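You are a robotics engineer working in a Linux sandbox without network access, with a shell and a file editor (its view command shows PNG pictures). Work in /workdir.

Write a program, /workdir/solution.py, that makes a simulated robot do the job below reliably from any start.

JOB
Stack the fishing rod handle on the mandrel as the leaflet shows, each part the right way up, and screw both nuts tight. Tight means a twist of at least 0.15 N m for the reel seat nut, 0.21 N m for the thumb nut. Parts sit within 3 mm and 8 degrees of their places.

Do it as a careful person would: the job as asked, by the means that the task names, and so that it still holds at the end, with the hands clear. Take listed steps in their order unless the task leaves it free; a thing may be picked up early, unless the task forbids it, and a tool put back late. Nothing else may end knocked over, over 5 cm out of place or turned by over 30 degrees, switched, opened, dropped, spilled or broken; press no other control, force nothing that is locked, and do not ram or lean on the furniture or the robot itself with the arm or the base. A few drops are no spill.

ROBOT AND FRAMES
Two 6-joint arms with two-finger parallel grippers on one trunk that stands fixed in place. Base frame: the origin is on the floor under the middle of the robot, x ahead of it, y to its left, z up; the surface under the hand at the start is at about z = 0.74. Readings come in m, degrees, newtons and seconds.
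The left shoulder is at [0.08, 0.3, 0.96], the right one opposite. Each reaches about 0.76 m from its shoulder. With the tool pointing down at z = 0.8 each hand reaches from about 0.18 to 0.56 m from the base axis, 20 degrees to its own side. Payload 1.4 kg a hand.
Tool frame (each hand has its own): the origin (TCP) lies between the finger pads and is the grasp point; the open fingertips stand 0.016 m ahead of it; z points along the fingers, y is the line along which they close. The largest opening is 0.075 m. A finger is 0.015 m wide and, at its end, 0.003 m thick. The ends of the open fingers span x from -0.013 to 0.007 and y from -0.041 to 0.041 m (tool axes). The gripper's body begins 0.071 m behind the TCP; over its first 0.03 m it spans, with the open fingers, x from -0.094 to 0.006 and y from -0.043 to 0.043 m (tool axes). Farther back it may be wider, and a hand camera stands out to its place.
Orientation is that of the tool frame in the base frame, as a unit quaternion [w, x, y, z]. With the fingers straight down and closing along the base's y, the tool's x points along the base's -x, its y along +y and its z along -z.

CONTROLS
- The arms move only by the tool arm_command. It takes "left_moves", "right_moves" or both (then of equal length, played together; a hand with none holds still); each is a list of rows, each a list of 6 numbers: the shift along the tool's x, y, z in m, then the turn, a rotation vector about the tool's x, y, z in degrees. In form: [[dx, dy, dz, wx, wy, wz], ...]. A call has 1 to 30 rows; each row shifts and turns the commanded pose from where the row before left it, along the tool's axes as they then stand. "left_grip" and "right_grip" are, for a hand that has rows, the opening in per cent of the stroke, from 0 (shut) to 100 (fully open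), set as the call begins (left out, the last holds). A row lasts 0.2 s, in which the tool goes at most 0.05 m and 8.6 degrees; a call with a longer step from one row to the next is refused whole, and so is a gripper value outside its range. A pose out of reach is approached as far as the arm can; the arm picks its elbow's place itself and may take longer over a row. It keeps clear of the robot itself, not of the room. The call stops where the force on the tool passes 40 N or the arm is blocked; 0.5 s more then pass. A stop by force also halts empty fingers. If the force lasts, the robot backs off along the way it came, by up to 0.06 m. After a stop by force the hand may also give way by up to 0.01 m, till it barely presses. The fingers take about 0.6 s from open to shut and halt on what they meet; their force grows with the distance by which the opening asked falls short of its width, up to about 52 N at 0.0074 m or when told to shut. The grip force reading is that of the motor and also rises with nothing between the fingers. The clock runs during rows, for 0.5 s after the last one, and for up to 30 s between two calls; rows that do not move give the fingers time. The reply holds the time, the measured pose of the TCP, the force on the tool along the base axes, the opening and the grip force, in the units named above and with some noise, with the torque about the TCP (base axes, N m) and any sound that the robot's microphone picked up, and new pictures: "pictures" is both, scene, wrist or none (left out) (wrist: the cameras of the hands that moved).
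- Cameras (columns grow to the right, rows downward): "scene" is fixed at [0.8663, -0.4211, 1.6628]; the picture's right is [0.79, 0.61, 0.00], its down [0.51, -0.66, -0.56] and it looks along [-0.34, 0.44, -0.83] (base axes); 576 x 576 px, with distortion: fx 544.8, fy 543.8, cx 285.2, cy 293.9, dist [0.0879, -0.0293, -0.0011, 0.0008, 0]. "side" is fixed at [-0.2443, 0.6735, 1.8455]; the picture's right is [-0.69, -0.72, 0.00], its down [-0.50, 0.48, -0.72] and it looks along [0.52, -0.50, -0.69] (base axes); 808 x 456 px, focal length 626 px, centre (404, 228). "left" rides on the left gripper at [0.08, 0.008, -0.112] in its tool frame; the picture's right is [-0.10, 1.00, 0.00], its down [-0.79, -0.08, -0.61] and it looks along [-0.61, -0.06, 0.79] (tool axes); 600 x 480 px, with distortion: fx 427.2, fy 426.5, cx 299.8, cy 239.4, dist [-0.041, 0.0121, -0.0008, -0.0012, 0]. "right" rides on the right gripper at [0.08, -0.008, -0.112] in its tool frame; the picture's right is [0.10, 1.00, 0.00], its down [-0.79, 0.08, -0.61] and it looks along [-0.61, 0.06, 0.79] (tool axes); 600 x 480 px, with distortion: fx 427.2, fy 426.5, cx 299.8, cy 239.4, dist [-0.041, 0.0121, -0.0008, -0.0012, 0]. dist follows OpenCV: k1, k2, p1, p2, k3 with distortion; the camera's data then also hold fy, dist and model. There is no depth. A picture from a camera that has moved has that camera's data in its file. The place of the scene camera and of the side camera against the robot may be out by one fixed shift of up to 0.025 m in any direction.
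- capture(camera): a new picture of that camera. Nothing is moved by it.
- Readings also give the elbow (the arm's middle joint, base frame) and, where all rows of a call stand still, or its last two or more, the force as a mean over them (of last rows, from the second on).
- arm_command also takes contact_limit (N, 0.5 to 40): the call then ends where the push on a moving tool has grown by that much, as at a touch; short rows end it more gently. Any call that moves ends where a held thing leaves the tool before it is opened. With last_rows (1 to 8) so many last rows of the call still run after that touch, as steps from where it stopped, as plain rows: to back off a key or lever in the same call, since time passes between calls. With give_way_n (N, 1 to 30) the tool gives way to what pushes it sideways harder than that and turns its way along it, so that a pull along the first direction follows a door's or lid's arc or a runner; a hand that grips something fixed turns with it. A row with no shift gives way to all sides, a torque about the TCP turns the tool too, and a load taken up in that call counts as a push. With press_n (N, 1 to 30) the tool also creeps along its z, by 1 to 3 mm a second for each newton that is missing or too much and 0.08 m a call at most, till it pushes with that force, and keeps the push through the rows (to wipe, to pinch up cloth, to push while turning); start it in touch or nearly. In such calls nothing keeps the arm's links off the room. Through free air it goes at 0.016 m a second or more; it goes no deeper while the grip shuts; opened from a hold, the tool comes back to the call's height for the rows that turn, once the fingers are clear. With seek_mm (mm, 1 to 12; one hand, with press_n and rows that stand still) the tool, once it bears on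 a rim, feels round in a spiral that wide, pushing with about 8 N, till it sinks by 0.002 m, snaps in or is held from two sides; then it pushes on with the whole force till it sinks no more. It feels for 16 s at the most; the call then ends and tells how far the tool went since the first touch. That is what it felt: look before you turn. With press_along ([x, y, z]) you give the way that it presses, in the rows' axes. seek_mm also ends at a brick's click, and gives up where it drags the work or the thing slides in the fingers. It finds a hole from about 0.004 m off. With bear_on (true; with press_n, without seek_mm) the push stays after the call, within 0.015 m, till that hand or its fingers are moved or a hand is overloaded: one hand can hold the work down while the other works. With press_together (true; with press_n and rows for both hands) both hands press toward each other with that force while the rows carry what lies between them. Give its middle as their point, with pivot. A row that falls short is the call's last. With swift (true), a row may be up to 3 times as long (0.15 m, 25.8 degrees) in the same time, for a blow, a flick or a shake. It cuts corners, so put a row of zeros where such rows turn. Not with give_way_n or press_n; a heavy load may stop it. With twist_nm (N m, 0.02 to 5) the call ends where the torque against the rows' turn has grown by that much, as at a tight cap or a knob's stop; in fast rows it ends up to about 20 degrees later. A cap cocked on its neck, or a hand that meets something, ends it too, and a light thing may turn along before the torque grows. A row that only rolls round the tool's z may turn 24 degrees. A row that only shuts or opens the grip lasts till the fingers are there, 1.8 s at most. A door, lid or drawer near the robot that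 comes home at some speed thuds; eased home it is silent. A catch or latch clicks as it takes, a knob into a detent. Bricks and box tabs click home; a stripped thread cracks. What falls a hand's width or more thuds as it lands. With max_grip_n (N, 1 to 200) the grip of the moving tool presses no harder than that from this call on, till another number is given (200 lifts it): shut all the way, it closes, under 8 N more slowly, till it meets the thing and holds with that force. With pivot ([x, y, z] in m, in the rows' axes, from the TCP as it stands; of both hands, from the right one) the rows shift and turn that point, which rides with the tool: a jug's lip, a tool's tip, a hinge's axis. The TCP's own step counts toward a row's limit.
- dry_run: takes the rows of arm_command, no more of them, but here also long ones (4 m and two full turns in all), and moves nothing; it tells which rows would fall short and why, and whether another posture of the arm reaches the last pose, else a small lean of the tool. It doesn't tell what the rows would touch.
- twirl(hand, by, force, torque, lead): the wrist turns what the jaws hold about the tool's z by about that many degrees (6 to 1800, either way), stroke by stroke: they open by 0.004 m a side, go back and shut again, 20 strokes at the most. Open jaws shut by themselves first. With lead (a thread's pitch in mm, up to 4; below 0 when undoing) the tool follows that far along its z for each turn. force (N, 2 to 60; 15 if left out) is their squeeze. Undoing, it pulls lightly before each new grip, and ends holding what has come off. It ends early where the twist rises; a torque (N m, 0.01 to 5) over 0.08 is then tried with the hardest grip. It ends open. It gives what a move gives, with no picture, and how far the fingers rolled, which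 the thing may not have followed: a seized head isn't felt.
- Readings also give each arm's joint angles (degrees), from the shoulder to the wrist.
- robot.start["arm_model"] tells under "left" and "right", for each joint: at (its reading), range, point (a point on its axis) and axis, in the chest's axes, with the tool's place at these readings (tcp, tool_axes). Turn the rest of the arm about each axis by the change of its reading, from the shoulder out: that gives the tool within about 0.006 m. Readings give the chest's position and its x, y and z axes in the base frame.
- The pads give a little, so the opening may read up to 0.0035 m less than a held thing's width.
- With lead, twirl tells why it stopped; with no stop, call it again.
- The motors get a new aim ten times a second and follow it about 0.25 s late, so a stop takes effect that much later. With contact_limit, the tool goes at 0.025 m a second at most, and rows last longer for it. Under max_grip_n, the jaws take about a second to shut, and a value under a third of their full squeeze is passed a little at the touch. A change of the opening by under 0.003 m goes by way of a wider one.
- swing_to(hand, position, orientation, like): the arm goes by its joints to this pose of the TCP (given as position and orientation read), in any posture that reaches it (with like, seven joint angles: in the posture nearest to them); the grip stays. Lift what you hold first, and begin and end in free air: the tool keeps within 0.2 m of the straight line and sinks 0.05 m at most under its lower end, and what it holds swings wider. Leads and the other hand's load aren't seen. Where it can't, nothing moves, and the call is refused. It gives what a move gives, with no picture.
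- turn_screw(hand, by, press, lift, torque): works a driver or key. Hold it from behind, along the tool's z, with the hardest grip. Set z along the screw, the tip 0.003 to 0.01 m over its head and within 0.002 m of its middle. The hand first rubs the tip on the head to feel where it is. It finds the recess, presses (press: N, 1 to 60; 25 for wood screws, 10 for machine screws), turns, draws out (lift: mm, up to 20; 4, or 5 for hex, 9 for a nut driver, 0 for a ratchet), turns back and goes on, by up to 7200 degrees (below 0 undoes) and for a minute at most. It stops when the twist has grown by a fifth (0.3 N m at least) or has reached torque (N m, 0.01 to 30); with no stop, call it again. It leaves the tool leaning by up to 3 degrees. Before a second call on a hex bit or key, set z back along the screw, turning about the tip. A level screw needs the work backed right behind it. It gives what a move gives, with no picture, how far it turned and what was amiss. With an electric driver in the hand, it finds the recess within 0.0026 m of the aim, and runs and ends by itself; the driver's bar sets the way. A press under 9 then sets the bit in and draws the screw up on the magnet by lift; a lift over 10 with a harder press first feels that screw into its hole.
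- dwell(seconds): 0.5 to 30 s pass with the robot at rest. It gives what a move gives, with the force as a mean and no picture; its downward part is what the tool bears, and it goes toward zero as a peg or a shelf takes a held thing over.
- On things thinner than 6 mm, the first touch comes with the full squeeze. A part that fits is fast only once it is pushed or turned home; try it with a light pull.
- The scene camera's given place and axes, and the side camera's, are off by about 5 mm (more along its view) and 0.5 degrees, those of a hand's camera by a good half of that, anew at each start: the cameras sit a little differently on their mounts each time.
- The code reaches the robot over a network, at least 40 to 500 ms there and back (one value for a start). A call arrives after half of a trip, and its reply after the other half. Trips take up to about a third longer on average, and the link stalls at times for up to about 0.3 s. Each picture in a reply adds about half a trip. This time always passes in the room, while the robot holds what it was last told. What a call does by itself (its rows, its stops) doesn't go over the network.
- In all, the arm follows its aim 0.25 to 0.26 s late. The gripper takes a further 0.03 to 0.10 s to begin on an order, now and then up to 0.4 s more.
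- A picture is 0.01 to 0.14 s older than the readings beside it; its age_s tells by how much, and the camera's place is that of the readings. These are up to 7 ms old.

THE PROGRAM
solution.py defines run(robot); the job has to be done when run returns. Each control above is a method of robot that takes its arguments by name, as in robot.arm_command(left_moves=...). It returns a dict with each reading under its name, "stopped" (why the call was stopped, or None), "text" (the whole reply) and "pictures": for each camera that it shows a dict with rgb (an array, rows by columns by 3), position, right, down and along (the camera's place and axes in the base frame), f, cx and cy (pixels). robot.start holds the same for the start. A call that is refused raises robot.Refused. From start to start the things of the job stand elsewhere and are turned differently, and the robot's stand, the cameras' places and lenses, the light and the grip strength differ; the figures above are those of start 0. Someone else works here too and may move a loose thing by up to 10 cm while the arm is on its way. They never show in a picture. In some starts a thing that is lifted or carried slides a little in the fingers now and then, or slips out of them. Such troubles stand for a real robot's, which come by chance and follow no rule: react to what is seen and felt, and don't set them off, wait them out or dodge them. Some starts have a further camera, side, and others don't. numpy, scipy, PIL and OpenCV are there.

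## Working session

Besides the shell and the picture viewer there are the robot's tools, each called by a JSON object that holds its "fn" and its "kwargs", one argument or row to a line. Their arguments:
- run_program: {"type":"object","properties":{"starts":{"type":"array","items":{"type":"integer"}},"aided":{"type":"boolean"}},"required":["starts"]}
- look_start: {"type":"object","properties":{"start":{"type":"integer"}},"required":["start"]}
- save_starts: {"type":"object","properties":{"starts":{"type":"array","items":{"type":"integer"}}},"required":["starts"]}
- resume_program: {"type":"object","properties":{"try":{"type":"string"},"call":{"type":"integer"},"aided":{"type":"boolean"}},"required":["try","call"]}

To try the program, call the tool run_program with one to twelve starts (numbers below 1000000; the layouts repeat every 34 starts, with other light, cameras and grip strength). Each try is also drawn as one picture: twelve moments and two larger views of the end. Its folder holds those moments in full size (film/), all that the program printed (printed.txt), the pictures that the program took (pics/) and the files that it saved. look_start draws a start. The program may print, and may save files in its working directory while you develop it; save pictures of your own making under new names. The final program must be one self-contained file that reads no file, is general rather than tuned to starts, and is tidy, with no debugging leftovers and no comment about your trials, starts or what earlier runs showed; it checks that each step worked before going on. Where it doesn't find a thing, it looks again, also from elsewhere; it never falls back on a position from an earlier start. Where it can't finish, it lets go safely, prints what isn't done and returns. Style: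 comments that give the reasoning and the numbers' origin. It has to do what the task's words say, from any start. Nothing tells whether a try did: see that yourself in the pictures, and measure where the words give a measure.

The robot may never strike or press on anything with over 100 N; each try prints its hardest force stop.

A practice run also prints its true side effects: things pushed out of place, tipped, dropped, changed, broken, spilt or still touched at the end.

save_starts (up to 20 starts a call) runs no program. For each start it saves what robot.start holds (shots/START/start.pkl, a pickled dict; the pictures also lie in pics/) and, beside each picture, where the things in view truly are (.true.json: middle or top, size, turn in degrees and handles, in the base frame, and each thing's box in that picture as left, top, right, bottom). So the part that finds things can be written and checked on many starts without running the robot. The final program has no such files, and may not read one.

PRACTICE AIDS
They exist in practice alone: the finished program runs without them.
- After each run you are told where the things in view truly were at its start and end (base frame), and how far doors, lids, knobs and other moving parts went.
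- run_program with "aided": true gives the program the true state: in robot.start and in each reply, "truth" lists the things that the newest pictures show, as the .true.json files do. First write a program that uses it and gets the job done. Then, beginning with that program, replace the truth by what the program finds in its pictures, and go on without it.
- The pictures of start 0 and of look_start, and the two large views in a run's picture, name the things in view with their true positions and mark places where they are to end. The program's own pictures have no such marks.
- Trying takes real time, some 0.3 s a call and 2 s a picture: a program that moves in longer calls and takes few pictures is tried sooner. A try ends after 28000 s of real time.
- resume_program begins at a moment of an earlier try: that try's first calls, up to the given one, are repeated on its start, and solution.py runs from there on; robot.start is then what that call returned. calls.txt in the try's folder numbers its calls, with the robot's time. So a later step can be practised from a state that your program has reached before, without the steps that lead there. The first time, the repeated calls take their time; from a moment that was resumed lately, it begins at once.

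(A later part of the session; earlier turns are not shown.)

```bash
cd /workdir && ls && wc -l src/*.py && cat dev/build.sh && cat src/a_head.py src/b_parts.py
```

```text
dev
pics
runs
shots
solution.py
src
src_022
src_033
src_034
start0
  256 src/a_head.py
   93 src/b_parts.py
  173 src/c_view.py
   92 src/d_kin.py
  108 src/e_arm.py
  146 src/f_find.py
  158 src/g_cal.py
  343 src/h_bench.py
  584 src/i_job.py
 1953 total
cd /workdir
if [ "$1" = final ]; then cat src/[a-z]_*.py | grep -v '#DEV$' > solution.py; else cat src/[a-z]_*.py dev/dbg2.py $1 > solution.py; fi
from copy import copy
from dataclasses import dataclass
from functools import lru_cache
from itertools import chain, product

import cv2
import numpy as np
from scipy.cluster.hierarchy import fclusterdata
from scipy.optimize import linear_sum_assignment
from scipy.spatial import ConvexHull
from scipy.spatial.transform import Rotation

MM = 0.001
UP = np.array([0.0, 0.0, 1.0])
TABLE_Z = 0.740
TRAY_Z = TABLE_Z + 9 * MM
STRIP_Z = TRAY_Z + 8 * MM
FLANGE_Z = 0.764
TIP_Z = 1.026
PLINTH = (0.180, 0.870)
BENCH = ((0.22, 0.76), (-0.52, 0.56))


class Trouble(Exception):
    """A step didn't work."""


class Lost(Trouble):
    """A thing wasn't found anywhere, so that trying again is of no use."""


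# ---------------------------------------------------------------- geometry

def pose(position=(0, 0, 0), turn=(0, 0, 0)):
    """4 x 4 pose from a position and a rotation vector in radians."""
    result = np.eye(4)
    result[:3, :3] = cv2.Rodrigues(np.array(turn, float))[0]
    result[:3, 3] = position
    return result


def inverse(frame):
    return np.linalg.inv(frame)


def apply(frame, points):
    return np.asarray(points) @ frame[:3, :3].T + frame[:3, 3]


def turn_of(rotation):
    return Rotation.from_matrix(rotation[:3, :3]).as_rotvec()


def moved(frame, shift=(0, 0, 0), turn=(0, 0, 0)):
    """The frame shifted, and turned about its own origin, in base axes."""
    result = pose(frame[:3, 3] + shift, turn)
    result[:3, :3] = result[:3, :3] @ frame[:3, :3]
    return result


def difference(goal, frame):
    """Shift and turn for which moved(frame, shift, turn) is the goal."""
    return goal[:3, 3] - frame[:3, 3], turn_of(goal[:3, :3] @ frame[:3, :3].T)


def between(start, goal, step, turn_step):
    """Evenly spaced poses on the straight way, without the start; turn_step in degrees."""
    shift, turn = difference(goal, start)
    count = int(max(np.linalg.norm(shift) / step, np.degrees(np.linalg.norm(turn)) / turn_step)) + 1
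    return [moved(start, share * shift, share * turn) for share in np.arange(1, count + 1) / count]


def heading(yaw):
    return np.array([np.cos(np.radians(yaw)), np.sin(np.radians(yaw)), 0.0])


def leaning(position, yaw, lean):
    """A frame whose z leans from the upright toward yaw; its y stays level."""
    return pose(position, np.radians([0, 0, yaw])) @ pose(turn=np.radians([0, lean, 0]))


def with_axis(position, axis):
    return leaning(position, *np.degrees([np.arctan2(axis[1], axis[0]), np.arctan2(np.hypot(*axis[:2]), axis[2])]))


def tool_pose(position, yaw, tilt):
    """Fingers closing level, pointing along yaw, raised by tilt from straight down."""
    return leaning(position, yaw, 180 - tilt)


def unit(vectors):
    return vectors / (np.linalg.norm(vectors, axis=-1, keepdims=True) + 1e-12)


class Shape:
    """A turned body: (radius, height) corners from the foot up and a bore radius, in mm."""

    def __init__(self, corners, bore=0.0, rims=slice(None)):
        self.corners = np.array(corners, float) * MM
        self.bore = bore * MM
        self.rims = self.corners[rims]
        self.radius = self.corners[:, 0].max()
        self.height = self.corners[-1, 1]
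        self.middle = self.height / 2 * UP
        self.reversible = np.ptp(self.corners[:, 0]) == 0

    def radius_at(self, height):
        return np.interp(height, self.corners[:, 1], self.corners[:, 0], left=0, right=0)

    def cloud(self):
        """Points all over the flanks, at most 6 mm apart, for clearance."""
        rings = [ring for start, end in zip(self.corners, self.corners[1:])
                 for ring in np.linspace(start, end, int(np.linalg.norm(end - start) / (6 * MM)) + 2)]
        return np.array([radius * heading(yaw) + height * UP for radius, height in rings
                         for yaw in np.linspace(0, 360, int(radius / MM) + 1, endpoint=False)])

    def lowest(self, frame):
        """The height of its lowest point."""
        return frame[2, 3] + (self.corners @ [-np.hypot(*frame[:2, 2]), frame[2, 2]]).min()

    def turned_over(self, frame):
        return frame @ leaning(self.height * UP, 0, 180)

    def distance(self, points):
        """How far each point is at least from the body."""
        return np.max([np.hypot(*points.T[:2]) - self.radius, -points[:, 2], points[:, 2] - self.height], axis=0)

    def hides(self, points, eye):
        """Which points the body covers for the eye (all in the body's frame)."""
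        rays = unit(eye - points)
        nearest = -(points[:, :2] * rays[:, :2]).sum(1) / ((rays[:, :2] ** 2).sum(1) + 1e-9)
        reach = np.clip(nearest[:, None] + np.linspace(-20, 20, 21) * MM,
                        MM, np.linalg.norm(eye - points, axis=1)[:, None])
        probes = points[:, None] + reach[..., None] * rays[:, None]
        inside = np.hypot(probes[..., 0], probes[..., 1]) < self.radius_at(probes[..., 2]) - 0.1 * MM
        return inside.any(1)

    def outline(self, eye, spacing=MM):
        """Points and tangents of the edges that show to an eye in the body's frame."""
        points, tangents = [], []
        rims = list(self.rims)
        if self.bore and not 0 < eye[2] < self.height:
            rims.append((self.bore, self.height if eye[2] > 0 else 0.0))
        for radius, height in rims:
            angle = np.linspace(0, 2 * np.pi, int(2 * np.pi * radius / spacing) + 4, endpoint=False)
            points.append(np.c_[radius * np.cos(angle), radius * np.sin(angle), 0 * angle + height])
            tangents.append(np.c_[-np.sin(angle), np.cos(angle), 0 * angle])
        for (r0, h0), (r1, h1) in zip(self.corners, self.corners[1:]):
            if h1 - h0 < MM:
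                continue
            # A cone's flank turns away from the eye where this cosine is met.
            cosine = (r0 + (r1 - r0) / (h1 - h0) * (eye[2] - h0)) / np.hypot(*eye[:2])
            if abs(cosine) >= 1:
                continue
            count = int((h1 - h0) / spacing) + 1
            share = (np.arange(count)[:, None] + 0.5) / count
            for angle in np.arctan2(eye[1], eye[0]) + np.arccos(cosine) * np.array([-1, 1]):
                outward = np.array([np.cos(angle), np.sin(angle), 0])
                low, high = r0 * outward + h0 * UP, r1 * outward + h1 * UP
                points.append(low + share * (high - low))
                tangents.append(np.tile(unit(high - low), (count, 1)))
        points, tangents = np.vstack(points), np.vstack(tangents)
        shown = ~self.hides(points, eye)
        return points[shown], tangents[shown]

    def surface(self, eye):
        """Points well inside the faces that show to the eye, for reading the colour."""
        facing = np.arctan2(eye[1], eye[0])
        heights = np.linspace(0.25, 0.75, 3) * self.height
        rings = [(self.radius_at(height), height, 1.0) for height in heights if self.height > 3 * MM]
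        if not rings or eye[2] - self.height > 0.3 * np.hypot(*eye[:2]):
            rings += [((self.corners[-1, 0] + self.bore) / 2, self.height, arc) for arc in (2.4, 2.8)]
        return np.array([(radius * np.cos(angle), radius * np.sin(angle), height)
                         for radius, height, arc in rings for angle in facing + np.linspace(-arc, arc, 9)])


class Block:
    """A wooden block, placed by the middle of its top face; length, width and height in mm."""

    def __init__(self, *size):
        self.size = np.array(size) * MM

    def cloud(self):
        spans = [np.linspace(-side / 2, side / 2, int(side / (6 * MM)) + 2) for side in self.size[:2]]
        return np.array(list(product(*spans, [0.0])))

    def outline(self, eye, spacing=MM):
        """The top face's edges, and the lower edge of each side that faces the eye."""
        corners = np.array([(1, 1, 0), (1, -1, 0), (-1, -1, 0), (-1, 1, 0)]) * self.size / 2
        points, tangents = [], []
        for start, end in zip(corners, np.roll(corners, 1, 0)):
            edge, middle = np.linspace(start, end, int(np.linalg.norm(end - start) / spacing)), (start + end) / 2
            for drop in (0, self.size[2]) if (eye - middle) @ middle > 0 else (0,):
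                points.append(edge - drop * UP)
                tangents.append(np.tile(unit(end - start), (len(edge), 1)))
        return np.vstack(points), np.vstack(tangents)


class Fingers:
    """The outline of both fingertips as the hand's own camera sees it."""

    # Ends of each edge as (tool x, distance outside the pad's face, tool z) in mm:
    # the pad's far edge in two pieces, the tip, and the finger's back.
    EDGES = np.array([[(-15.3, 0, 4), (-7.2, 0, 13)], [(-4, 0.15, 16), (3, 0.15, 16)],
                      [(5.5, 0.5, 16), (5.5, 2, 16)], [(6, 3.1, 13), (6.1, 6.9, -9)]]) * MM

    def __init__(self, gap):
        self.gap = gap

    def outline(self, eye, spacing=MM):
        points, tangents = [], []
        for sign in (-1, 1):
            for start, end in (self.EDGES + [0, self.gap / 2, 0]) * [1, sign, 1]:
                points.append(np.linspace(start, end, 12))
                tangents.append(np.tile(unit(end - start), (12, 1)))
        return np.vstack(points), np.vstack(tangents)


class Hand:
    """The gripper as convex pieces in the tool frame, for sight lines and clearance."""

    # Cross-sections of a finger: tool z, far end in x, thickness (mm).
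    SECTIONS = [(16, -5, 3), (-9, -27, 7), (-28, -50, 12), (-46, -94, 24), (-71, -94, 24)]
    # Rail, motor, camera stalk and camera: their spans in tool x, y and z (mm).
    BLOCKS = [((-94, 6), (-43, 43), (-92, -66)), ((-73, -15), (-29, 29), (-200, -92)),
              ((-15, 75), (-13, 13), (-133, -123)), ((74, 97), (-19, 19), (-139, -120))]

    def __init__(self, gap):
        pieces = [[(x, sign * (gap / MM / 2 + y), z) for z, far, thick in pair for x in (far, 6) for y in (0, thick)]
                  for pair in zip(self.SECTIONS, self.SECTIONS[1:]) for sign in (-1, 1)]
        pieces += [list(product(*spans)) for spans in self.BLOCKS]
        self.pieces = [np.array(piece) * MM for piece in pieces]
        self.faces = [np.unique(ConvexHull(piece).equations.round(6), axis=0) for piece in self.pieces]

    def cloud(self):
        """The pieces' corners and the points halfway between them."""
        return np.unique([(a + b) / 2 for piece in self.pieces for a, b in product(piece, piece)], axis=0)

    def distance(self, points):
        """How far each point is at least from the hand."""
        return np.min([(points @ faces[:, :3].T + faces[:, 3]).max(1) for faces in self.faces], axis=0)

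    def hides(self, points, eye, margin):
        hidden = np.zeros(len(points), bool)
        for faces in self.faces[:-2]:
            outside = points @ faces[:, :3].T + faces[:, 3] - margin
            rate = (eye - points) @ faces[:, :3].T + 1e-12
            crossing = -outside / rate
            enter, leave = np.where(rate < 0, crossing, 0).max(1), np.where(rate > 0, crossing, 1).min(1)
            hidden |= enter < leave
        return hidden


@lru_cache(maxsize=None)
def hand_model(gap_mm):
    return Hand(gap_mm * MM)


# ------------------------------------------------------------------ the kit

@dataclass
class Thread:
    pitch: float  # mm a turn
    lead_in: float  # mm that the nut slips on before its thread bites
    tight: float  # N m, from the task


@dataclass(eq=False)
class Part:
    name: str
    shape: Shape
    colour: tuple  # as View.colours gives it
    stacked: float = 0.0  # mm from the flange up to its foot in the finished handle
    level: float = TRAY_Z  # what it is laid out on
    low: float = 3.0  # mm from its foot up to the fingertips' lower corner
    squeeze: float = 25.0  # N
    thread: Thread = None

    @property
    def home_z(self):
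        return FLANGE_Z + self.stacked * MM

    @property
    def post(self):
        """The reel seat's barrel for a part with a wide bore, else the rod."""
        return BARREL if self.shape.bore > BARREL.shape.radius else TIP

    @property
    def rest_z(self):
        """The height to which its foot slides by itself."""
        return self.post.z - self.thread.lead_in * MM if self.thread else self.home_z

    @property
    def opening(self):
        """The gap that leaves each finger 8 mm of room."""
        return 2 * self.shape.radius + 16 * MM

    def faults(self, colours):
        """0 for its own colour, 1 at the edge (three sigma) of what light and camera make of it."""
        spread = [0.3, 0.08, 0.08] + 0.15 * np.abs(self.colour) * [0, 1, 1]
        return (((colours - self.colour) / spread) ** 2).sum(-1) / 9


@dataclass
class Post:
    """Something that parts are slipped over; its shape hangs down from the top at z."""
    shape: Shape
    z: float


ROD_RADIUS = 3.8
BARREL_RADIUS = 8.3
MANDREL = Part("mandrel", Shape([(18, -1), (18, 0), (ROD_RADIUS, 0), (ROD_RADIUS, 30)], rims=[1]),
               (4.7, 0.05, 0.06), level=FLANGE_Z)
ROD = Shape([(18, -1), (18, 0), (ROD_RADIUS, 0), (ROD_RADIUS, (TIP_Z - FLANGE_Z) / MM)], rims=[1])
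TIP = Post(Shape([(ROD_RADIUS, -55), (ROD_RADIUS, -19), (3.5, -19), (3.5, -3), (2.4, 0)], rims=[1, 4]), TIP_Z)
TIP_END = Shape([(3.5, -6), (3.5, -3), (2.4, 0)], rims=[2])
BEYOND_TIP = Shape([(3.5, 1), (3.5, 7)], rims=[])
BASE = Block(120, 90, 20)
BASE_Z = TABLE_Z + 20 * MM
TRAY = Block(198, 148, 9)
STRIP = Block(40, 10, 8)

BURL = Shape([(14, 0), (14, 12.7)], 4.7)
CORK = Shape([(14, 0), (14, 25.4)], 4.7)
SEAT = Part("reel seat", Shape([(12, 0), (12, 15), (BARREL_RADIUS, 15), (BARREL_RADIUS, 88)], 4.7),
            (4.1, 0.08, -0.17), 114.9, low=32)
BARREL = Post(Shape([(BARREL_RADIUS, -60), (BARREL_RADIUS, 0)], rims=[1]), SEAT.home_z + SEAT.shape.height)
PARTS = [
    Part("butt cap", Shape([(11, 0), (14.5, 4), (14.5, 18)], 4.7), (4.2, 0.05, -0.17), 0.0, low=4),
    Part("dark burl ring", BURL, (4.2, 0.31, -0.03), 18.0),
    Part("cork ring", CORK, (4.8, 0.20, 0.24), 30.7, low=6),
    Part("green burl ring", BURL, (4.3, -0.35, 0.22), 56.1),
    Part("cork ring", CORK, (4.8, 0.20, 0.24), 68.8, low=6),
    Part("red burl ring", BURL, (4.2, 0.66, -0.13), 94.2),
    Part("trim ring", Shape([(14, 0), (14, 8)], 4.7), (4.4, -0.16, -0.33), 106.9, low=1.5),
    SEAT,
    Part("wooden insert", Shape([(11, 0), (11, 38)], 9), (4.3, 0.26, 0.03), 129.9, TABLE_Z, low=23),
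    Part("sliding hood", Shape([(13.2, 0), (11.2, 13)], 9), (4.7, 0.15, 0.15), 167.9, low=0.7, squeeze=8),
    Part("cushion ring", Shape([(11.9, 0), (11.9, 4)], 9), (5.1, 0.08, 0.10), 180.9, STRIP_Z, low=-3),
    Part("reel seat nut", Shape([(12.2, 0), (12.2, 11)], 8.5), (4.2, 0.13, -0.08), 184.9, low=1.5,
         thread=Thread(3.0, 9.0, 0.15)),
    Part("tapered foregrip", Shape([(13.5, 0), (9.3, 30)], 4.7), (4.7, 0.22, 0.23), 202.9, low=1, squeeze=12),
    Part("winding check", Shape([(9.5, 0), (6.7, 9)], 4.7), (4.5, 0.28, 0.51), 232.9, low=0, squeeze=3),
    Part("clamp washer", Shape([(11.5, 0), (11.5, 2)], 4.7), (4.8, 0.01, -0.05), 241.9, STRIP_Z, low=-4),
    Part("thumb nut", Shape([(7.5, 0), (7.5, 5), (15, 5), (15, 14)], 4), (4.3, 0.13, 0.36), 243.9, TABLE_Z, low=4,
         thread=Thread(1.25, 11.0, 0.21)),
]
SHAPES = {part.name: part.shape for part in PARTS}  #DEV
```

```bash
cd /workdir && cat src/i_job.py
```

```text
# ------------------------------------------------------------------ picking

ROD_CLEARING_TILT = 57  # from this tilt on, the gripper's body passes behind the rod


def with_corner(corner, yaw, tilt):
    """The tool's pose from that of the fingertips' lower corner, 16 mm ahead of the TCP and 5.5 mm aside."""
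    return tool_pose(corner, yaw, tilt) @ pose([-5.5 * MM, 0, -16 * MM])


def grasp_pose(foot, low, yaw, tilt, lean=0.0):
    """The tool with its fingertips' lower corner low mm along a part that leans away from it by lean."""
    # Slanting fingers cover the axis with their corner just past it. Fingers that run along
    # the axis or square to it need half, or all, of their end's width of 10 mm more.
    past = np.interp(tilt + lean, [-122, -90, 0, 40, 58, 90], [-1, -5, -5, 0.5, 0.6, 5])
    low = low + np.interp(tilt + lean, [-122, -100, -45, -10, 58, 90, 140], [0, 10, 10, 0, 0, -2, 5])
    return with_corner(apply(leaning(foot, yaw, lean), [past * MM, 0, low * MM]), yaw, tilt)


@dataclass
class Plan:
    """How a part is to be picked up."""
    arm: Arm
    low: float
    yaw: float
    tilt: float
    lean: float
    back: float  # how much farther off the hand hovers, to keep clear of the rod

    def grasp(self, foot, above=0.0):
        return grasp_pose(foot + above * UP, self.low, self.yaw, self.tilt, self.lean)

    def hover(self, foot):
        """From here the camera looks down on the part from 0.2 m, and the fingers don't hide it."""
        position = foot - (35 * MM + self.back) * heading(self.yaw) + 80 * MM * UP
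        return tool_pose(position, self.yaw, min(self.tilt + 15, 36))

    def direct(self, bench):
        """Whether the part can go over the tip in this grip; 105 degrees is just past level fingers."""
        over_tip, tilt = bench.on_axis(TIP_Z + 20 * MM), self.tilt + self.lean
        return 40 <= tilt <= 105 and self.arm.reaches(grasp_pose(over_tip, self.low, self.arm.bearing(over_tip), tilt))


def plan_pick(bench, part, failed, most_crowding):
    """The plan with the most room round the part and a free view of it, unlike those that failed."""
    foot, axis = bench.places[part], bench.axes[part]
    # The fingertips can reach below a thin part only while it lies on its strip.
    low = part.low if abs(foot[2] - STRIP_Z) < 4 * MM else max(part.low, 0.0)
    if axis[2] < -0.7:
        low = part.shape.height / MM - max(low, 3.0)
    obstacles = bench.obstacles([part], floor=part.shape.lowest(with_axis(foot, axis)) + min(low, 0) * MM)
    back = 30 * MM * (np.linalg.norm(foot - bench.places[MANDREL]) < 0.09)
    near = [(shape, at) for shape, at in bench.things([part]) if np.linalg.norm(at - foot) < 0.16]

    def cost(plan):
        again = sum(max(1 - abs(plan.yaw - other.yaw) / 30, 0) for other in failed)
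        stretch = np.linalg.norm(foot - plan.arm.points[0])
        steeper = np.clip(52 - plan.tilt - plan.lean, -50, 15)
        return (abs(plan.yaw - plan.arm.bearing(foot)) / 100 + max(steeper / 15, -steeper / 60) + 3 * stretch
                + 10 * abs(axis @ heading(plan.yaw + 90)) + 2 * again)

    def penalty(plan):
        grasp, hover = plan.grasp(foot), plan.hover(foot)
        if not plan.arm.reaches(grasp, *between(grasp, hover, 30 * MM, 90)):
            return np.inf
        crowding = (obstacles.crowding(hover, part.opening, 25 * MM)
                    + max(obstacles.crowding(grasp, gap, 14 * MM) for gap in (part.opening, 2 * part.shape.radius)))
        if crowding > most_crowding:
            return np.inf
        eye = apply(plan.grasp(foot, 18 * MM), [80 * MM, 0, -112 * MM])
        hidden = sum(shape.hides(part.shape.cloud() + foot - at, eye - at).mean() for shape, at in near)
        return crowding + 2 * hidden + 4 * (not plan.direct(bench))

    plans = []
    for arm, turn, tilt in product(bench.arms, range(-114, 115, 6), (58, 55, 52, 49, 46, 40, 25, 10, 0, -10)):
        yaw = arm.bearing(foot) + turn
        lean = (np.degrees(np.arctan2(axis @ heading(yaw), axis[2])) - 135) % 360 - 225
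        # The fingers close square to the axis; only steep ones can be turned far by the last joint,
        # and only slanting ones can lay a part that stands upside down on its side.
        if (foot[1] * arm.sign > -0.12 and abs(axis @ heading(yaw + 90)) < 0.15 and (abs(turn) < 85 or tilt < 40)
                and tilt + lean > -126):
            plans.append(Plan(arm, low, yaw, tilt, lean, back))
    total, plan = cheapest([(cost(plan), plan) for plan in plans], penalty)  #DEV
    say("plan", plan.arm.side, round(plan.yaw), round(plan.yaw - plan.arm.bearing(foot)), plan.tilt, round(plan.lean), round(penalty(plan), 2))  #DEV
    return plan  #DEV
    return cheapest([(cost(plan), plan) for plan in plans], penalty)[1]


def sight(bench, plan, part, foot, reach):
    """A sighting of the part near foot; someone may have moved it while the arm was on its way."""
    view = bench.look(plan.arm, part)
    seen = locate(view, part.shape, with_axis(foot, bench.axes[part]), reach, 10 * MM)
    fault = colour_fault(view, part, seen.frame)
    show(view, f"c{fault:.1f}", (part.shape, seen))  #DEV
    say("sight", round(seen.score, 2), round(fault, 2), (seen.frame[:3, 3] - foot) * 1e3)  #DEV
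    if seen.score - 0.05 * fault < 0.55:
        bench.forget(part)
        raise Trouble("it isn't where it was")
    return Sighting(view, part, seen)


def pick(bench, part, plan):
    arm, foot = plan.arm, bench.places[part]
    bench.make_room(arm, foot)
    bench.travel(arm, plan.hover(foot), part.opening)
    first = sight(bench, plan, part, foot, 10 * MM)
    foot = along_ray(first.view, first.frame()[:3, 3], foot[2])
    try:
        # The second view has another slope, and so tells the part's height as this arm has it.
        arm.settle(plan.grasp(foot, 18 * MM), 4 * MM)
        second = sight(bench, plan, part, foot, 5 * MM)
        if part in bench.last_seen and is_overturned([first.view, second.view], part.shape, second.frame()):
            bench.note(part, part.shape.turned_over(leaning(foot, plan.yaw, plan.lean)))
            raise Trouble("it is the other way round")
        foot = triangulate([first, second], foot[2])
        say("foot", foot * 1e3, (foot - bench.places[part]) * 1e3)  #DEV
        keep(bench, "foot", foot)  #DEV
        surprise, bench.places[part] = foot - bench.places[part], foot
        if np.linalg.norm(surprise) > 10 * MM or abs(surprise[2]) > 5 * MM:
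            raise Trouble("it stands elsewhere than planned")
        arm.settle(plan.grasp(foot, 4 * MM), 1.5 * MM)
        miss = arm.settle(plan.grasp(foot), 1.5 * MM)
        if 0 <= plan.low < 1 and miss < 5 * MM:
            # A cone is held by its foot alone, with the very corners. These may touch the tray by now,
            # so only the level part of the miss is worked off.
            arm.settle(plan.grasp(foot, arm.true_pose()[2, 3] - plan.grasp(foot)[2, 3]), 0.5 * MM)
        # From here on the fingers may have moved it, so that a new attempt has to find it first.
        arm.origin = leaning(bench.forget(part), plan.yaw, plan.lean)
        if miss > 5 * MM:
            raise Trouble("the fingers don't get down round it")
        arm.close(part.squeeze)
        if not arm.holds(part):
            # Fingers that have shut may have ridden up into the bore: they stay shut till they are out.
            if arm.reading.gap > 2 * part.shape.bore:
                arm.open(part.opening)
            raise Trouble("the fingers didn't close on it")
        arm.load, arm.grip = part, inverse(arm.true_pose()) @ arm.origin
        arm.grip[1, 3] = 0.0  # closing centres it between the fingers
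    finally:
        # A gentle start: a jerk would pull a lightly held cone out of the fingers.
        arm.correct(1.0)
        arm.move(*[moved(arm.true_pose(), rise * MM * UP) for rise in (4, 8, 14, 22, 45)], step=15 * MM)
    arm.check_load()


def set_down(bench, arm, frame):
    """Lets go of the load with its foot and axis as in the frame."""
    part, release = arm.load, frame @ inverse(arm.grip)
    bench.make_room(arm, frame[:3, 3])
    bench.travel(arm, moved(release, 45 * MM * UP))
    arm.move(release, step=8 * MM)
    arm.open(part.opening)
    bench.note(part, frame)
    arm.move(moved(release, 45 * MM * UP), step=15 * MM)


def handy_place(bench, plan):
    """A free place on the table for the load, with its top, if it lies, as far from the arm as can be."""
    arm, obstacles = plan.arm, bench.obstacles(floor=TABLE_Z)
    # A part that was upside down is laid on its side; the gripper's body then just clears the table.
    lean = max(plan.lean, -87.0)
    z = TABLE_Z - arm.load.shape.lowest(leaning((0, 0, 0), 0, lean))

    def penalty(frame):
        release = frame @ inverse(arm.grip)
        if not arm.reaches(release, moved(release, 45 * MM * UP), grasp_pose(frame[:3, 3], 0, arm.bearing(frame[:3, 3]), 52)):
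            return np.inf
        return obstacles.crowding(release, arm.load.opening, 50 * MM, arm)

    spots = [np.array([x, y * arm.sign, z]) for x in (0.34, 0.38, 0.42, 0.46) for y in np.arange(0.06, 0.45, 0.04)]
    return cheapest([(abs(turn) / (50 if lean >= 0 else -10), leaning(spot, arm.bearing(spot) + turn, lean))
                     for spot in spots for turn in range(-110, 111, 10)], penalty)[1]


def rake(bench, part):
    """Draws a part that the fingers can't get round 35 mm into the open, with their shut tips."""
    shape, frame = part.shape, with_axis(bench.places[part], bench.axes[part])
    obstacles, middle = bench.obstacles([part], floor=shape.lowest(frame)), apply(frame, shape.middle)

    def room(way):
        return sum(np.linalg.norm((obstacles.points - middle - far * MM * way)[:, :2], axis=1).min() for far in (10, 35))

    way = max(map(heading, range(0, 360, 15)), key=room)
    # The tips' corner goes 3 mm into the bore of a standing part, or behind the ridge of a lying one.
    if abs(frame[2, 2]) > 0.6:
        corner = middle + shape.height / 2 * np.sign(frame[2, 2]) * frame[:3, 2] - 3 * MM * UP
    else:
        corner = middle + shape.radius * (0.7 * UP - 0.5 * way)

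    def stroke(arm, turn, tilt):
        start = with_corner(corner, arm.bearing(corner) + turn, tilt)
        return [moved(start, (far * way + up * UP) * MM) for far, up in ((0, 50), (0, 12), (0, 0), (35, 0), (35, 50))]

    def penalty(option):
        stops = stroke(*option)
        crowding = max(obstacles.crowding(stop, 0.0, 14 * MM) for stop in stops)
        return crowding if crowding < COLLIDING and option[0].reaches(*stops[::2]) else np.inf

    options = product(bench.arms, range(-60, 61, 15), (10, 30, 45, 55))
    arm, *slant = cheapest([(abs(option[1]) / 100 + abs(option[2] - 35) / 50, option) for option in options], penalty)[1]
    say("plan rake", arm.side, slant, way)  #DEV
    above, near, *drawing, clear = stroke(arm, *slant)
    bench.make_room(arm, corner)
    bench.travel(arm, above, 0.0)
    bench.forget(part)
    arm.settle(near, 1.5 * MM)
    arm.move(*drawing, step=3 * MM)
    arm.move(clear, step=15 * MM)


# ----------------------------------------------------------------- stacking

def tilt_of(frame):
    return np.degrees(np.arccos(-frame[2, 2]))


def pitch_needed(arm, foot):
    """By how much the fingers must rise, or sink, on the load's way down to foot."""
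    tool = arm.carrying(foot, 0)
    # The gripper's body, 66 mm behind the TCP, has to miss the rod.
    least = ROD_CLEARING_TILT if (TIP_Z - tool[2, 3]) * -tool[2, 2] > 64 * MM else 0
    # At that tilt the camera is level with the fingertips, and it sinks by 3 mm a degree.
    most = ROD_CLEARING_TILT + 2 + (foot[2] + arm.load.low * MM - FLANGE_Z) / (3.5 * MM)
    return np.clip(tilt_of(tool), least, most) - tilt_of(tool)


def watch_pose(bench, arm, yaw):
    """Where the other hand's camera sees the tip from below, square to the working hand."""
    yaw += 90 * arm.sign
    return tool_pose(bench.on_axis(0.975) - 110 * MM * heading(yaw), yaw, 50)


def plan_stacking(bench, arm):
    """The yaw at which the hand has most room, down at the load's place in the stack."""
    part = arm.load
    home = bench.on_axis(part.home_z)
    obstacles = bench.obstacles(but=[MANDREL] + PARTS[:PARTS.index(part)])

    def penalty(yaw):
        release = arm.carrying(home, yaw, pitch_needed(arm, home))
        if not (arm.reaches(release, arm.carrying(bench.on_axis(TIP_Z + 10 * MM), yaw))
                and arm.other.reaches(watch_pose(bench, arm, yaw))):
            return 20.0
        return sum(obstacles.crowding(drawn_back(release, back, back), part.opening, 14 * MM) for back in (0, 20 * MM))

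    return cheapest([(abs(turn) / 50, arm.bearing(home) + turn) for turn in range(-30, 31, 10)], penalty)[1]


def measure(bench, arm, post, top):
    """Updates the load's pose in the fingers; returns where this arm has the post's top.

    Each camera tells only what lies across its line of sight, and it tells that against
    the post in the same picture, so the error in the camera's own place drops out.
    """
    shape = arm.load.shape
    own, side = (bench.look(hand, MANDREL, SEAT) for hand in (arm, arm.other))
    misses = []
    for view in own, side:
        across = sight_axes(view, top)[0]
        seen = locate(view, post.shape, pose(top), 6 * MM, 2 * MM)
        misses.append(across * (across @ (seen.frame[:3, 3] - top)) * (seen.score > 0.45))
        view.post = seen  #DEV
    top = top + misses[0]
    side.nudge = misses[0] - misses[1]
    # Between flat pads a part can slide, and turn about the line along which they close.
    pitches = np.radians(np.arange(-20, 21, 5))[:, None] * arm.true_pose()[:3, 1]
    front = locate(own, shape, arm.held(), 3 * MM, 7 * MM, pitches)
    flank = locate(side, shape, front.frame, 7 * MM, 2.5 * MM)
    # Level fingers are far from the postures of the calibration, and the arm may be out by a centimetre.
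    if tilt_of(arm.true_pose()) > 70:
        farther = locate(side, shape, front.frame, 15 * MM, 7 * MM)
        flank = farther if farther.score > flank.score + 0.1 else flank
    across, up, _ = sight_axes(side, top)
    shift, ray = flank.frame[:3, 3] - front.frame[:3, 3], sight_axes(own, top)[2]
    deeper = ray * (across @ shift) / (across @ ray)
    side.nudge = side.nudge - up * (up @ (shift - deeper))
    both = fit([own, side], shape, moved(front.frame, deeper), [MM] * 3 + [0.05] * 3, (2, 2, 1.5))
    change = difference(both.frame, arm.held())  #DEV
    say("measure", np.array([own.post.score, side.post.score, front.score, flank.score, both.score]) * 100, np.array(misses)[:, :2].ravel() * 1e3, change[0] * 1e3, np.degrees(change[1]))  #DEV
    keep(bench, "held", (both.frame, top))  #DEV
    for view in own, side: show(view, "held", (shape, both), (post.shape, Fit(pose(top), None, view.post.score, 0, 0)))  #DEV
    if is_overturned([own, side], shape, both.frame):
        arm.grip, arm.origin = shape.turned_over(arm.grip), shape.turned_over(arm.origin)
        raise Trouble("it is upside down")
    if front.score < 0.5:
        raise Trouble("it sits askew in the fingers")
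    arm.grip = inverse(arm.true_pose()) @ both.frame
    return top


def align(bench, arm, post, top, yaw):
    """Brings the load upright over the post; returns where this arm has the post's top."""
    for _ in range(3):
        before = arm.carrying(top + 7 * MM * UP, yaw)
        arm.settle(before, 2 * MM)
        arm.check_load()
        top = measure(bench, arm, post, top)
        shift, turn = difference(arm.carrying(top + 7 * MM * UP, yaw), before)
        if np.linalg.norm(shift) < 4 * MM and np.linalg.norm(turn) < np.radians(7):
            break
    arm.settle(arm.carrying(top + 3 * MM * UP, yaw), 0.7 * MM)
    return top


def wiggle(arm, frame, first, last):
    """Presses down with 2 N while a sideways force, growing from first to last (N), goes twice round."""
    forces = [size * heading(angle) for size, angle in zip(np.linspace(first, last, 12), range(0, 720, 60))]
    arm.move(*[arm.pushing(frame, force - 2.0 * UP) for force in forces + [0.0]])
    arm.check_load()


def slide(arm, top, yaw, until, pitch):
    """Takes the load's foot down over a post till it is about that far below the top; tells if it got there."""
    def depth():
        return top[2] - arm.held()[2, 3]

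    def path(down):
        # From 20 mm on, the post holds the part upright, so it turns between the pads.
        return arm.carrying(top - down * UP, yaw, np.interp(down, [20 * MM, 60 * MM], [0, pitch]))

    side_forces = [(0.2, 1.0), (0.8, 1.4), (1.2, 1.8)]
    for _ in range(12):
        before = depth()
        # Short steps at the mouth: a part that catches there is pressed with 1 N for each 2 mm.
        goal = min(until, max(before, 0) + (7 * MM if before < 9 * MM else 3 * before))
        arm.move(*[path(down) for down in np.arange(goal, before, -20 * MM)[::-1]],
                 step=np.clip(before / 2, 3 * MM, 21 * MM))
        arm.check_load()
        stalled = depth() < (max(before, 0) + goal) / 2
        say("slide", round(before * 1e3, 1), round(depth() * 1e3, 1), round(until * 1e3, 1), int(stalled), (arm.held()[:2, 3] - top[:2]) * 1e3)  #DEV
        if np.linalg.norm(arm.held()[:2, 3] - top[:2]) > 10 * MM:
            break
        # Sag, and the part's turn between the pads, leave the depth a few mm in doubt.
        if depth() > max(until - (10 if stalled else 4) * MM, 5.5 * MM):
            return True
        if stalled:
            if not side_forces:
                break
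            wiggle(arm, path(depth()), *side_forces.pop(0))
    return False


def slip_over(bench, arm, post, top, yaw, end_z):
    """Slips the load over a post and down to end_z; returns where this arm has the post's top."""
    top = np.r_[top[:2], post.z]
    for _ in range(4):
        top = align(bench, arm, post, top, yaw)
        if slide(arm, top, yaw, post.z - end_z, pitch_needed(arm, bench.on_axis(end_z))):
            return top
        arm.move(arm.true_pose(), arm.carrying(top + 7 * MM * UP, yaw), step=8 * MM)
        arm.check_load()
    raise Trouble("it doesn't go on")


def stack(bench, arm):
    """Carries the load to the mandrel and down as far as it slides."""
    part = arm.load
    yaw = plan_stacking(bench, arm)
    top = bench.on_axis(TIP_Z)
    try:
        for hand in bench.inner_arm_first():
            if hand is arm:
                bench.travel(arm, arm.carrying(top + 20 * MM * UP, yaw))
            else:
                bench.go_and_wait(hand, watch_pose(bench, arm, yaw))
        if part.post is BARREL:
            top = slip_over(bench, arm, TIP, top, yaw, BARREL.z + 10 * MM)
        # Fingers that reach below a thin part let it go with their corners level with the stack.
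        slip_over(bench, arm, part.post, top, yaw, part.rest_z + max(-part.low, 0.0) * MM)
        slipped = False
    except Trouble as trouble:
        if np.linalg.norm((arm.true_pose()[:3, 3] - top)[:2]) > 40 * MM:
            raise
        if arm.load:
            arm.move(moved(arm.true_pose(), max(TIP_Z + 20 * MM - arm.held()[2, 3], 0) * UP), step=10 * MM)
            raise
        print(f"{part.name}: {trouble}")
        slipped = True
    let_go(arm, part)
    if not any(likeness_on_rod(bench, hand, part) > 0.42 for hand in (arm, arm.other)):
        raise Trouble("it isn't on the rod")
    # A part that leaves the fingers may go down the rod by itself. But a thin one is hard to
    # tell from the top of the stack, so the bench has to be free of it too.
    if slipped and bench.find_among(part, bench.arrivals(part)):
        raise Trouble("it fell beside the rod")
    bench.places[part] = bench.on_axis(part.home_z)


def let_go(arm, part):
    """Opens, and draws back slantwise so that the fingers leave the rod and the camera the table."""
    arm.open(part.opening)
    arm.correct()
    arm.move(drawn_back(arm.true_pose(), 40 * MM, 25 * MM), step=15 * MM)


def likeness_on_rod(bench, arm, part):
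    """0 to 1: how well the part shows at the height to which it slides."""
    foot = bench.on_axis(part.rest_z)
    if np.linalg.norm(arm.true_pose()[:3, 3] - foot - part.low * MM * UP) > 0.085:
        bench.make_room(arm, foot)
        bench.travel(arm, drawn_back(grasp_pose(foot, part.low, arm.bearing(foot), 55), 50 * MM, 25 * MM), part.opening)
    view = bench.look(arm, MANDREL)
    seen = locate(view, part.shape, pose(foot + MM * UP), 4 * MM, 3 * MM)
    show(view, "home", (part.shape, seen))  #DEV
    say("home", part.name, round(seen.score, 2), (seen.frame[:3, 3] - foot) * 1e3, round(colour_fault(view, part, seen.frame), 2))  #DEV
    return seen.score - 0.2 * colour_fault(view, part, seen.frame)


# ----------------------------------------------------------------- screwing

RUNNING_SQUEEZE = 25  # N: enough for the twist to show when the nut seats


class Screwing:
    """Runs a nut down by swinging the whole hand round the rod, stroke by stroke."""

    def __init__(self, bench, nut):
        self.bench, self.nut = bench, nut
        self.foot = bench.on_axis(nut.rest_z)
        # The arm nearer to the mandrel has the wider swing.
        self.arm = bench.nearer_arm(self.foot)
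        self.holder = self.arm.other if nut.post is BARREL else None
        self.holder_yaw = 80 * self.arm.sign
        swing = [yaw for yaw in self.arm.bearing(self.foot) + np.arange(-58, 55, 4)
                 if self.arm.reaches(self.at(yaw)) and not (self.holder and abs(yaw - self.holder_yaw) < 90)]
        self.first, self.last = max(swing), min(swing)

    def at(self, yaw):
        return grasp_pose(self.foot, self.nut.low, yaw, 50 if self.holder else 55)

    def arc(self, start, end):
        return np.linspace(start, end, int(abs(end - start) / 7.5) + 2)[1:]

    def run(self):
        arm, holder = self.arm, self.holder
        try:
            if holder:
                self.hold_seat()
            else:
                self.bench.park(arm.other)
            self.bench.travel(arm, drawn_back(self.at(self.first), 40 * MM, 25 * MM), self.nut.opening)
            arm.settle(self.at(self.first), 1.5 * MM)
            self.run_down()
        finally:
            let_go(arm, self.nut)
            if holder:
                holder.open(50 * MM)
                holder.move(drawn_back(holder.true_pose(), 65 * MM, 20 * MM), step=15 * MM)

    def hold_seat(self):
        """The seat is loose on the rod: level fingers hold its collar, under the other hand."""
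        holder, collar = self.holder, self.bench.on_axis(SEAT.home_z)
        holds = [drawn_back(grasp_pose(collar, low, self.holder_yaw, 88), -8 * MM) for low in (3.0, 5.0, 1.0, 7.0)]
        self.bench.travel(holder, drawn_back(holds[0], 60 * MM, 10 * MM), 50 * MM)
        for hold in holds:
            holder.settle(hold, 1.5 * MM)
            holder.close(200)
            say("holder gap", holder.reading.gap)  #DEV
            # The trim ring below is 4 mm wider than the collar, the insert above 2 mm narrower.
            if -1.8 * MM < holder.reading.gap - 2 * SEAT.shape.radius < 1.5 * MM:
                return
            holder.open(50 * MM)
        raise Trouble("the seat's collar can't be held")

    def regrip(self, squeeze):
        """Opens, swings back to the stroke's beginning, and closes at the nut's present height."""
        arm = self.arm
        if self.holder and not self.holder.holds(SEAT):
            raise Trouble("the seat's collar left the fingers")
        arm.open(2 * self.nut.shape.radius + 11 * MM)
        arm.move(*[self.at(angle) for angle in self.arc(self.yaw_now(), self.first)], rest=CALM)
        view = self.bench.look(arm, self.nut, MANDREL)
        seen = locate(view, self.nut.shape, pose(self.foot), 4 * MM, 2.5 * MM)
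        show(view, "nut", (self.nut.shape, seen))  #DEV
        say("nut", round(seen.score, 2), (seen.frame[:3, 3] - self.foot) * 1e3, round((self.foot[2] - self.nut.home_z) * 1e3, 1), true_now(self.nut.name), true_now("reel seat"))  #DEV
        if seen.score > 0.6:
            self.foot[2] = max((self.foot[2] + seen.frame[2, 3]) / 2, self.nut.home_z - MM)
        if np.linalg.norm(difference(self.at(self.first), arm.true_pose())[0]) > 2 * MM:
            arm.correct()
            arm.settle(self.at(self.first), 1.5 * MM)
        arm.close(squeeze)

    def yaw_now(self):
        closing = self.arm.true_pose()[:3, 1]
        return np.degrees(np.arctan2(-closing[0], closing[1]))

    def run_down(self):
        arm, nut = self.arm, self.nut
        # Twice the strokes that the thread's length needs: the nut lags the fingers a little.
        strokes = (nut.rest_z - nut.home_z) / (nut.thread.pitch * MM) * 360 / (self.first - self.last)
        for stroke in range(int(2 * strokes)):
            self.regrip(RUNNING_SQUEEZE)
            press = 2.0 * (stroke < 2 or self.foot[2] > nut.rest_z - MM)
            stopped = arm.move(*[arm.pushing(self.at(angle), -press * UP) for angle in self.arc(self.first, self.last)],
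                               twist_nm=0.15)
            self.foot[2] -= 0.9 * nut.thread.pitch * MM * (self.first - self.yaw_now()) / 360
            say("stroke", round(self.first - self.yaw_now()), arm.reading.torque[2], stopped)  #DEV
            if (stopped or stroke > 1.25 * strokes) and self.tighten():
                if self.foot[2] > nut.home_z + 5 * MM:
                    raise Trouble("it is fast before its seat")
                return
        raise Trouble("it doesn't get tight")

    def tighten(self):
        """Turns on with the hardest grip, 1.5 degrees at a time; tells whether the twist came and stayed."""
        self.regrip(200)
        turned, beyond = 0.0, [0.0]
        while turned < 50:
            # The reading holds up to 0.1 N m of joint friction; as much again is margin.
            turned += 1.5 * (beyond[-1] < 0.2)
            self.arm.move(self.at(self.first - turned))
            beyond.append(self.arm.reading.torque[2] - self.nut.thread.tight)
            say("tighten", turned, self.arm.reading.torque[2], round(self.first - self.yaw_now(), 1), true_now(self.nut.name), true_now("reel seat"))  #DEV
            # The second case is that of pads that creep round before the full margin is reached.
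            if min(beyond[-3:]) >= 0.2 or min(beyond[-8:]) > 0.12:
                return True
        return False


# ------------------------------------------------------------------ the job

def fit_part(bench, part):
    """Gets one part from the bench onto the handle, starting over if a step fails."""
    tried = []
    for attempt in range(15):
        say("==", part.name)  #DEV
        try:
            for arm in bench.arms:
                if arm.load:
                    set_down(bench, arm, arm.origin)
            if part not in bench.places:
                bench.search(part)
            try:
                # At first the fingers may not touch anything else; if raking is no help, they may graze it.
                plan = plan_pick(bench, part, tried, min(6.5 + 1.5 * attempt, COLLIDING))
            except Trouble:
                rake(bench, part)
                continue
            tried.append(plan)
            pick(bench, part, plan)
            if plan.direct(bench):
                return stack(bench, plan.arm)
            set_down(bench, plan.arm, handy_place(bench, plan))
            bench.forget(part)  # it may tip or roll as the fingers let go
        except Lost:
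            raise
        except Trouble as trouble:
            print(f"{part.name}: {trouble}")
    raise Trouble("all attempts failed")


def screw_tight(bench, nut):
    screwing = Screwing(bench, nut)
    for _ in range(3):
        try:
            return screwing.run()
        except Trouble as trouble:
            print(f"{nut.name}: {trouble}")
    raise Trouble("three attempts failed")


def run(robot):
    robot = spy(robot)  #DEV
    bench = Bench(robot)
    to_do = list(PARTS)
    try:
        bench.survey()
        while to_do:
            fit_part(bench, to_do[0])
            if to_do[0].thread:
                screw_tight(bench, to_do[0])
            to_do.pop(0)
        print("All parts are stacked and both nuts are tight.")
    except (Trouble, robot.Refused) as trouble:
        print(f"Stopped: {trouble}. Not done: {', '.join(part.name for part in to_do)}.")
    for arm in bench.arms:
        try:
            if arm.load:
                set_down(bench, arm, arm.origin)
            bench.park(arm)
        except (Trouble, robot.Refused) as trouble:
            print(f"The {arm.side} hand isn't parked: {trouble}.")
```

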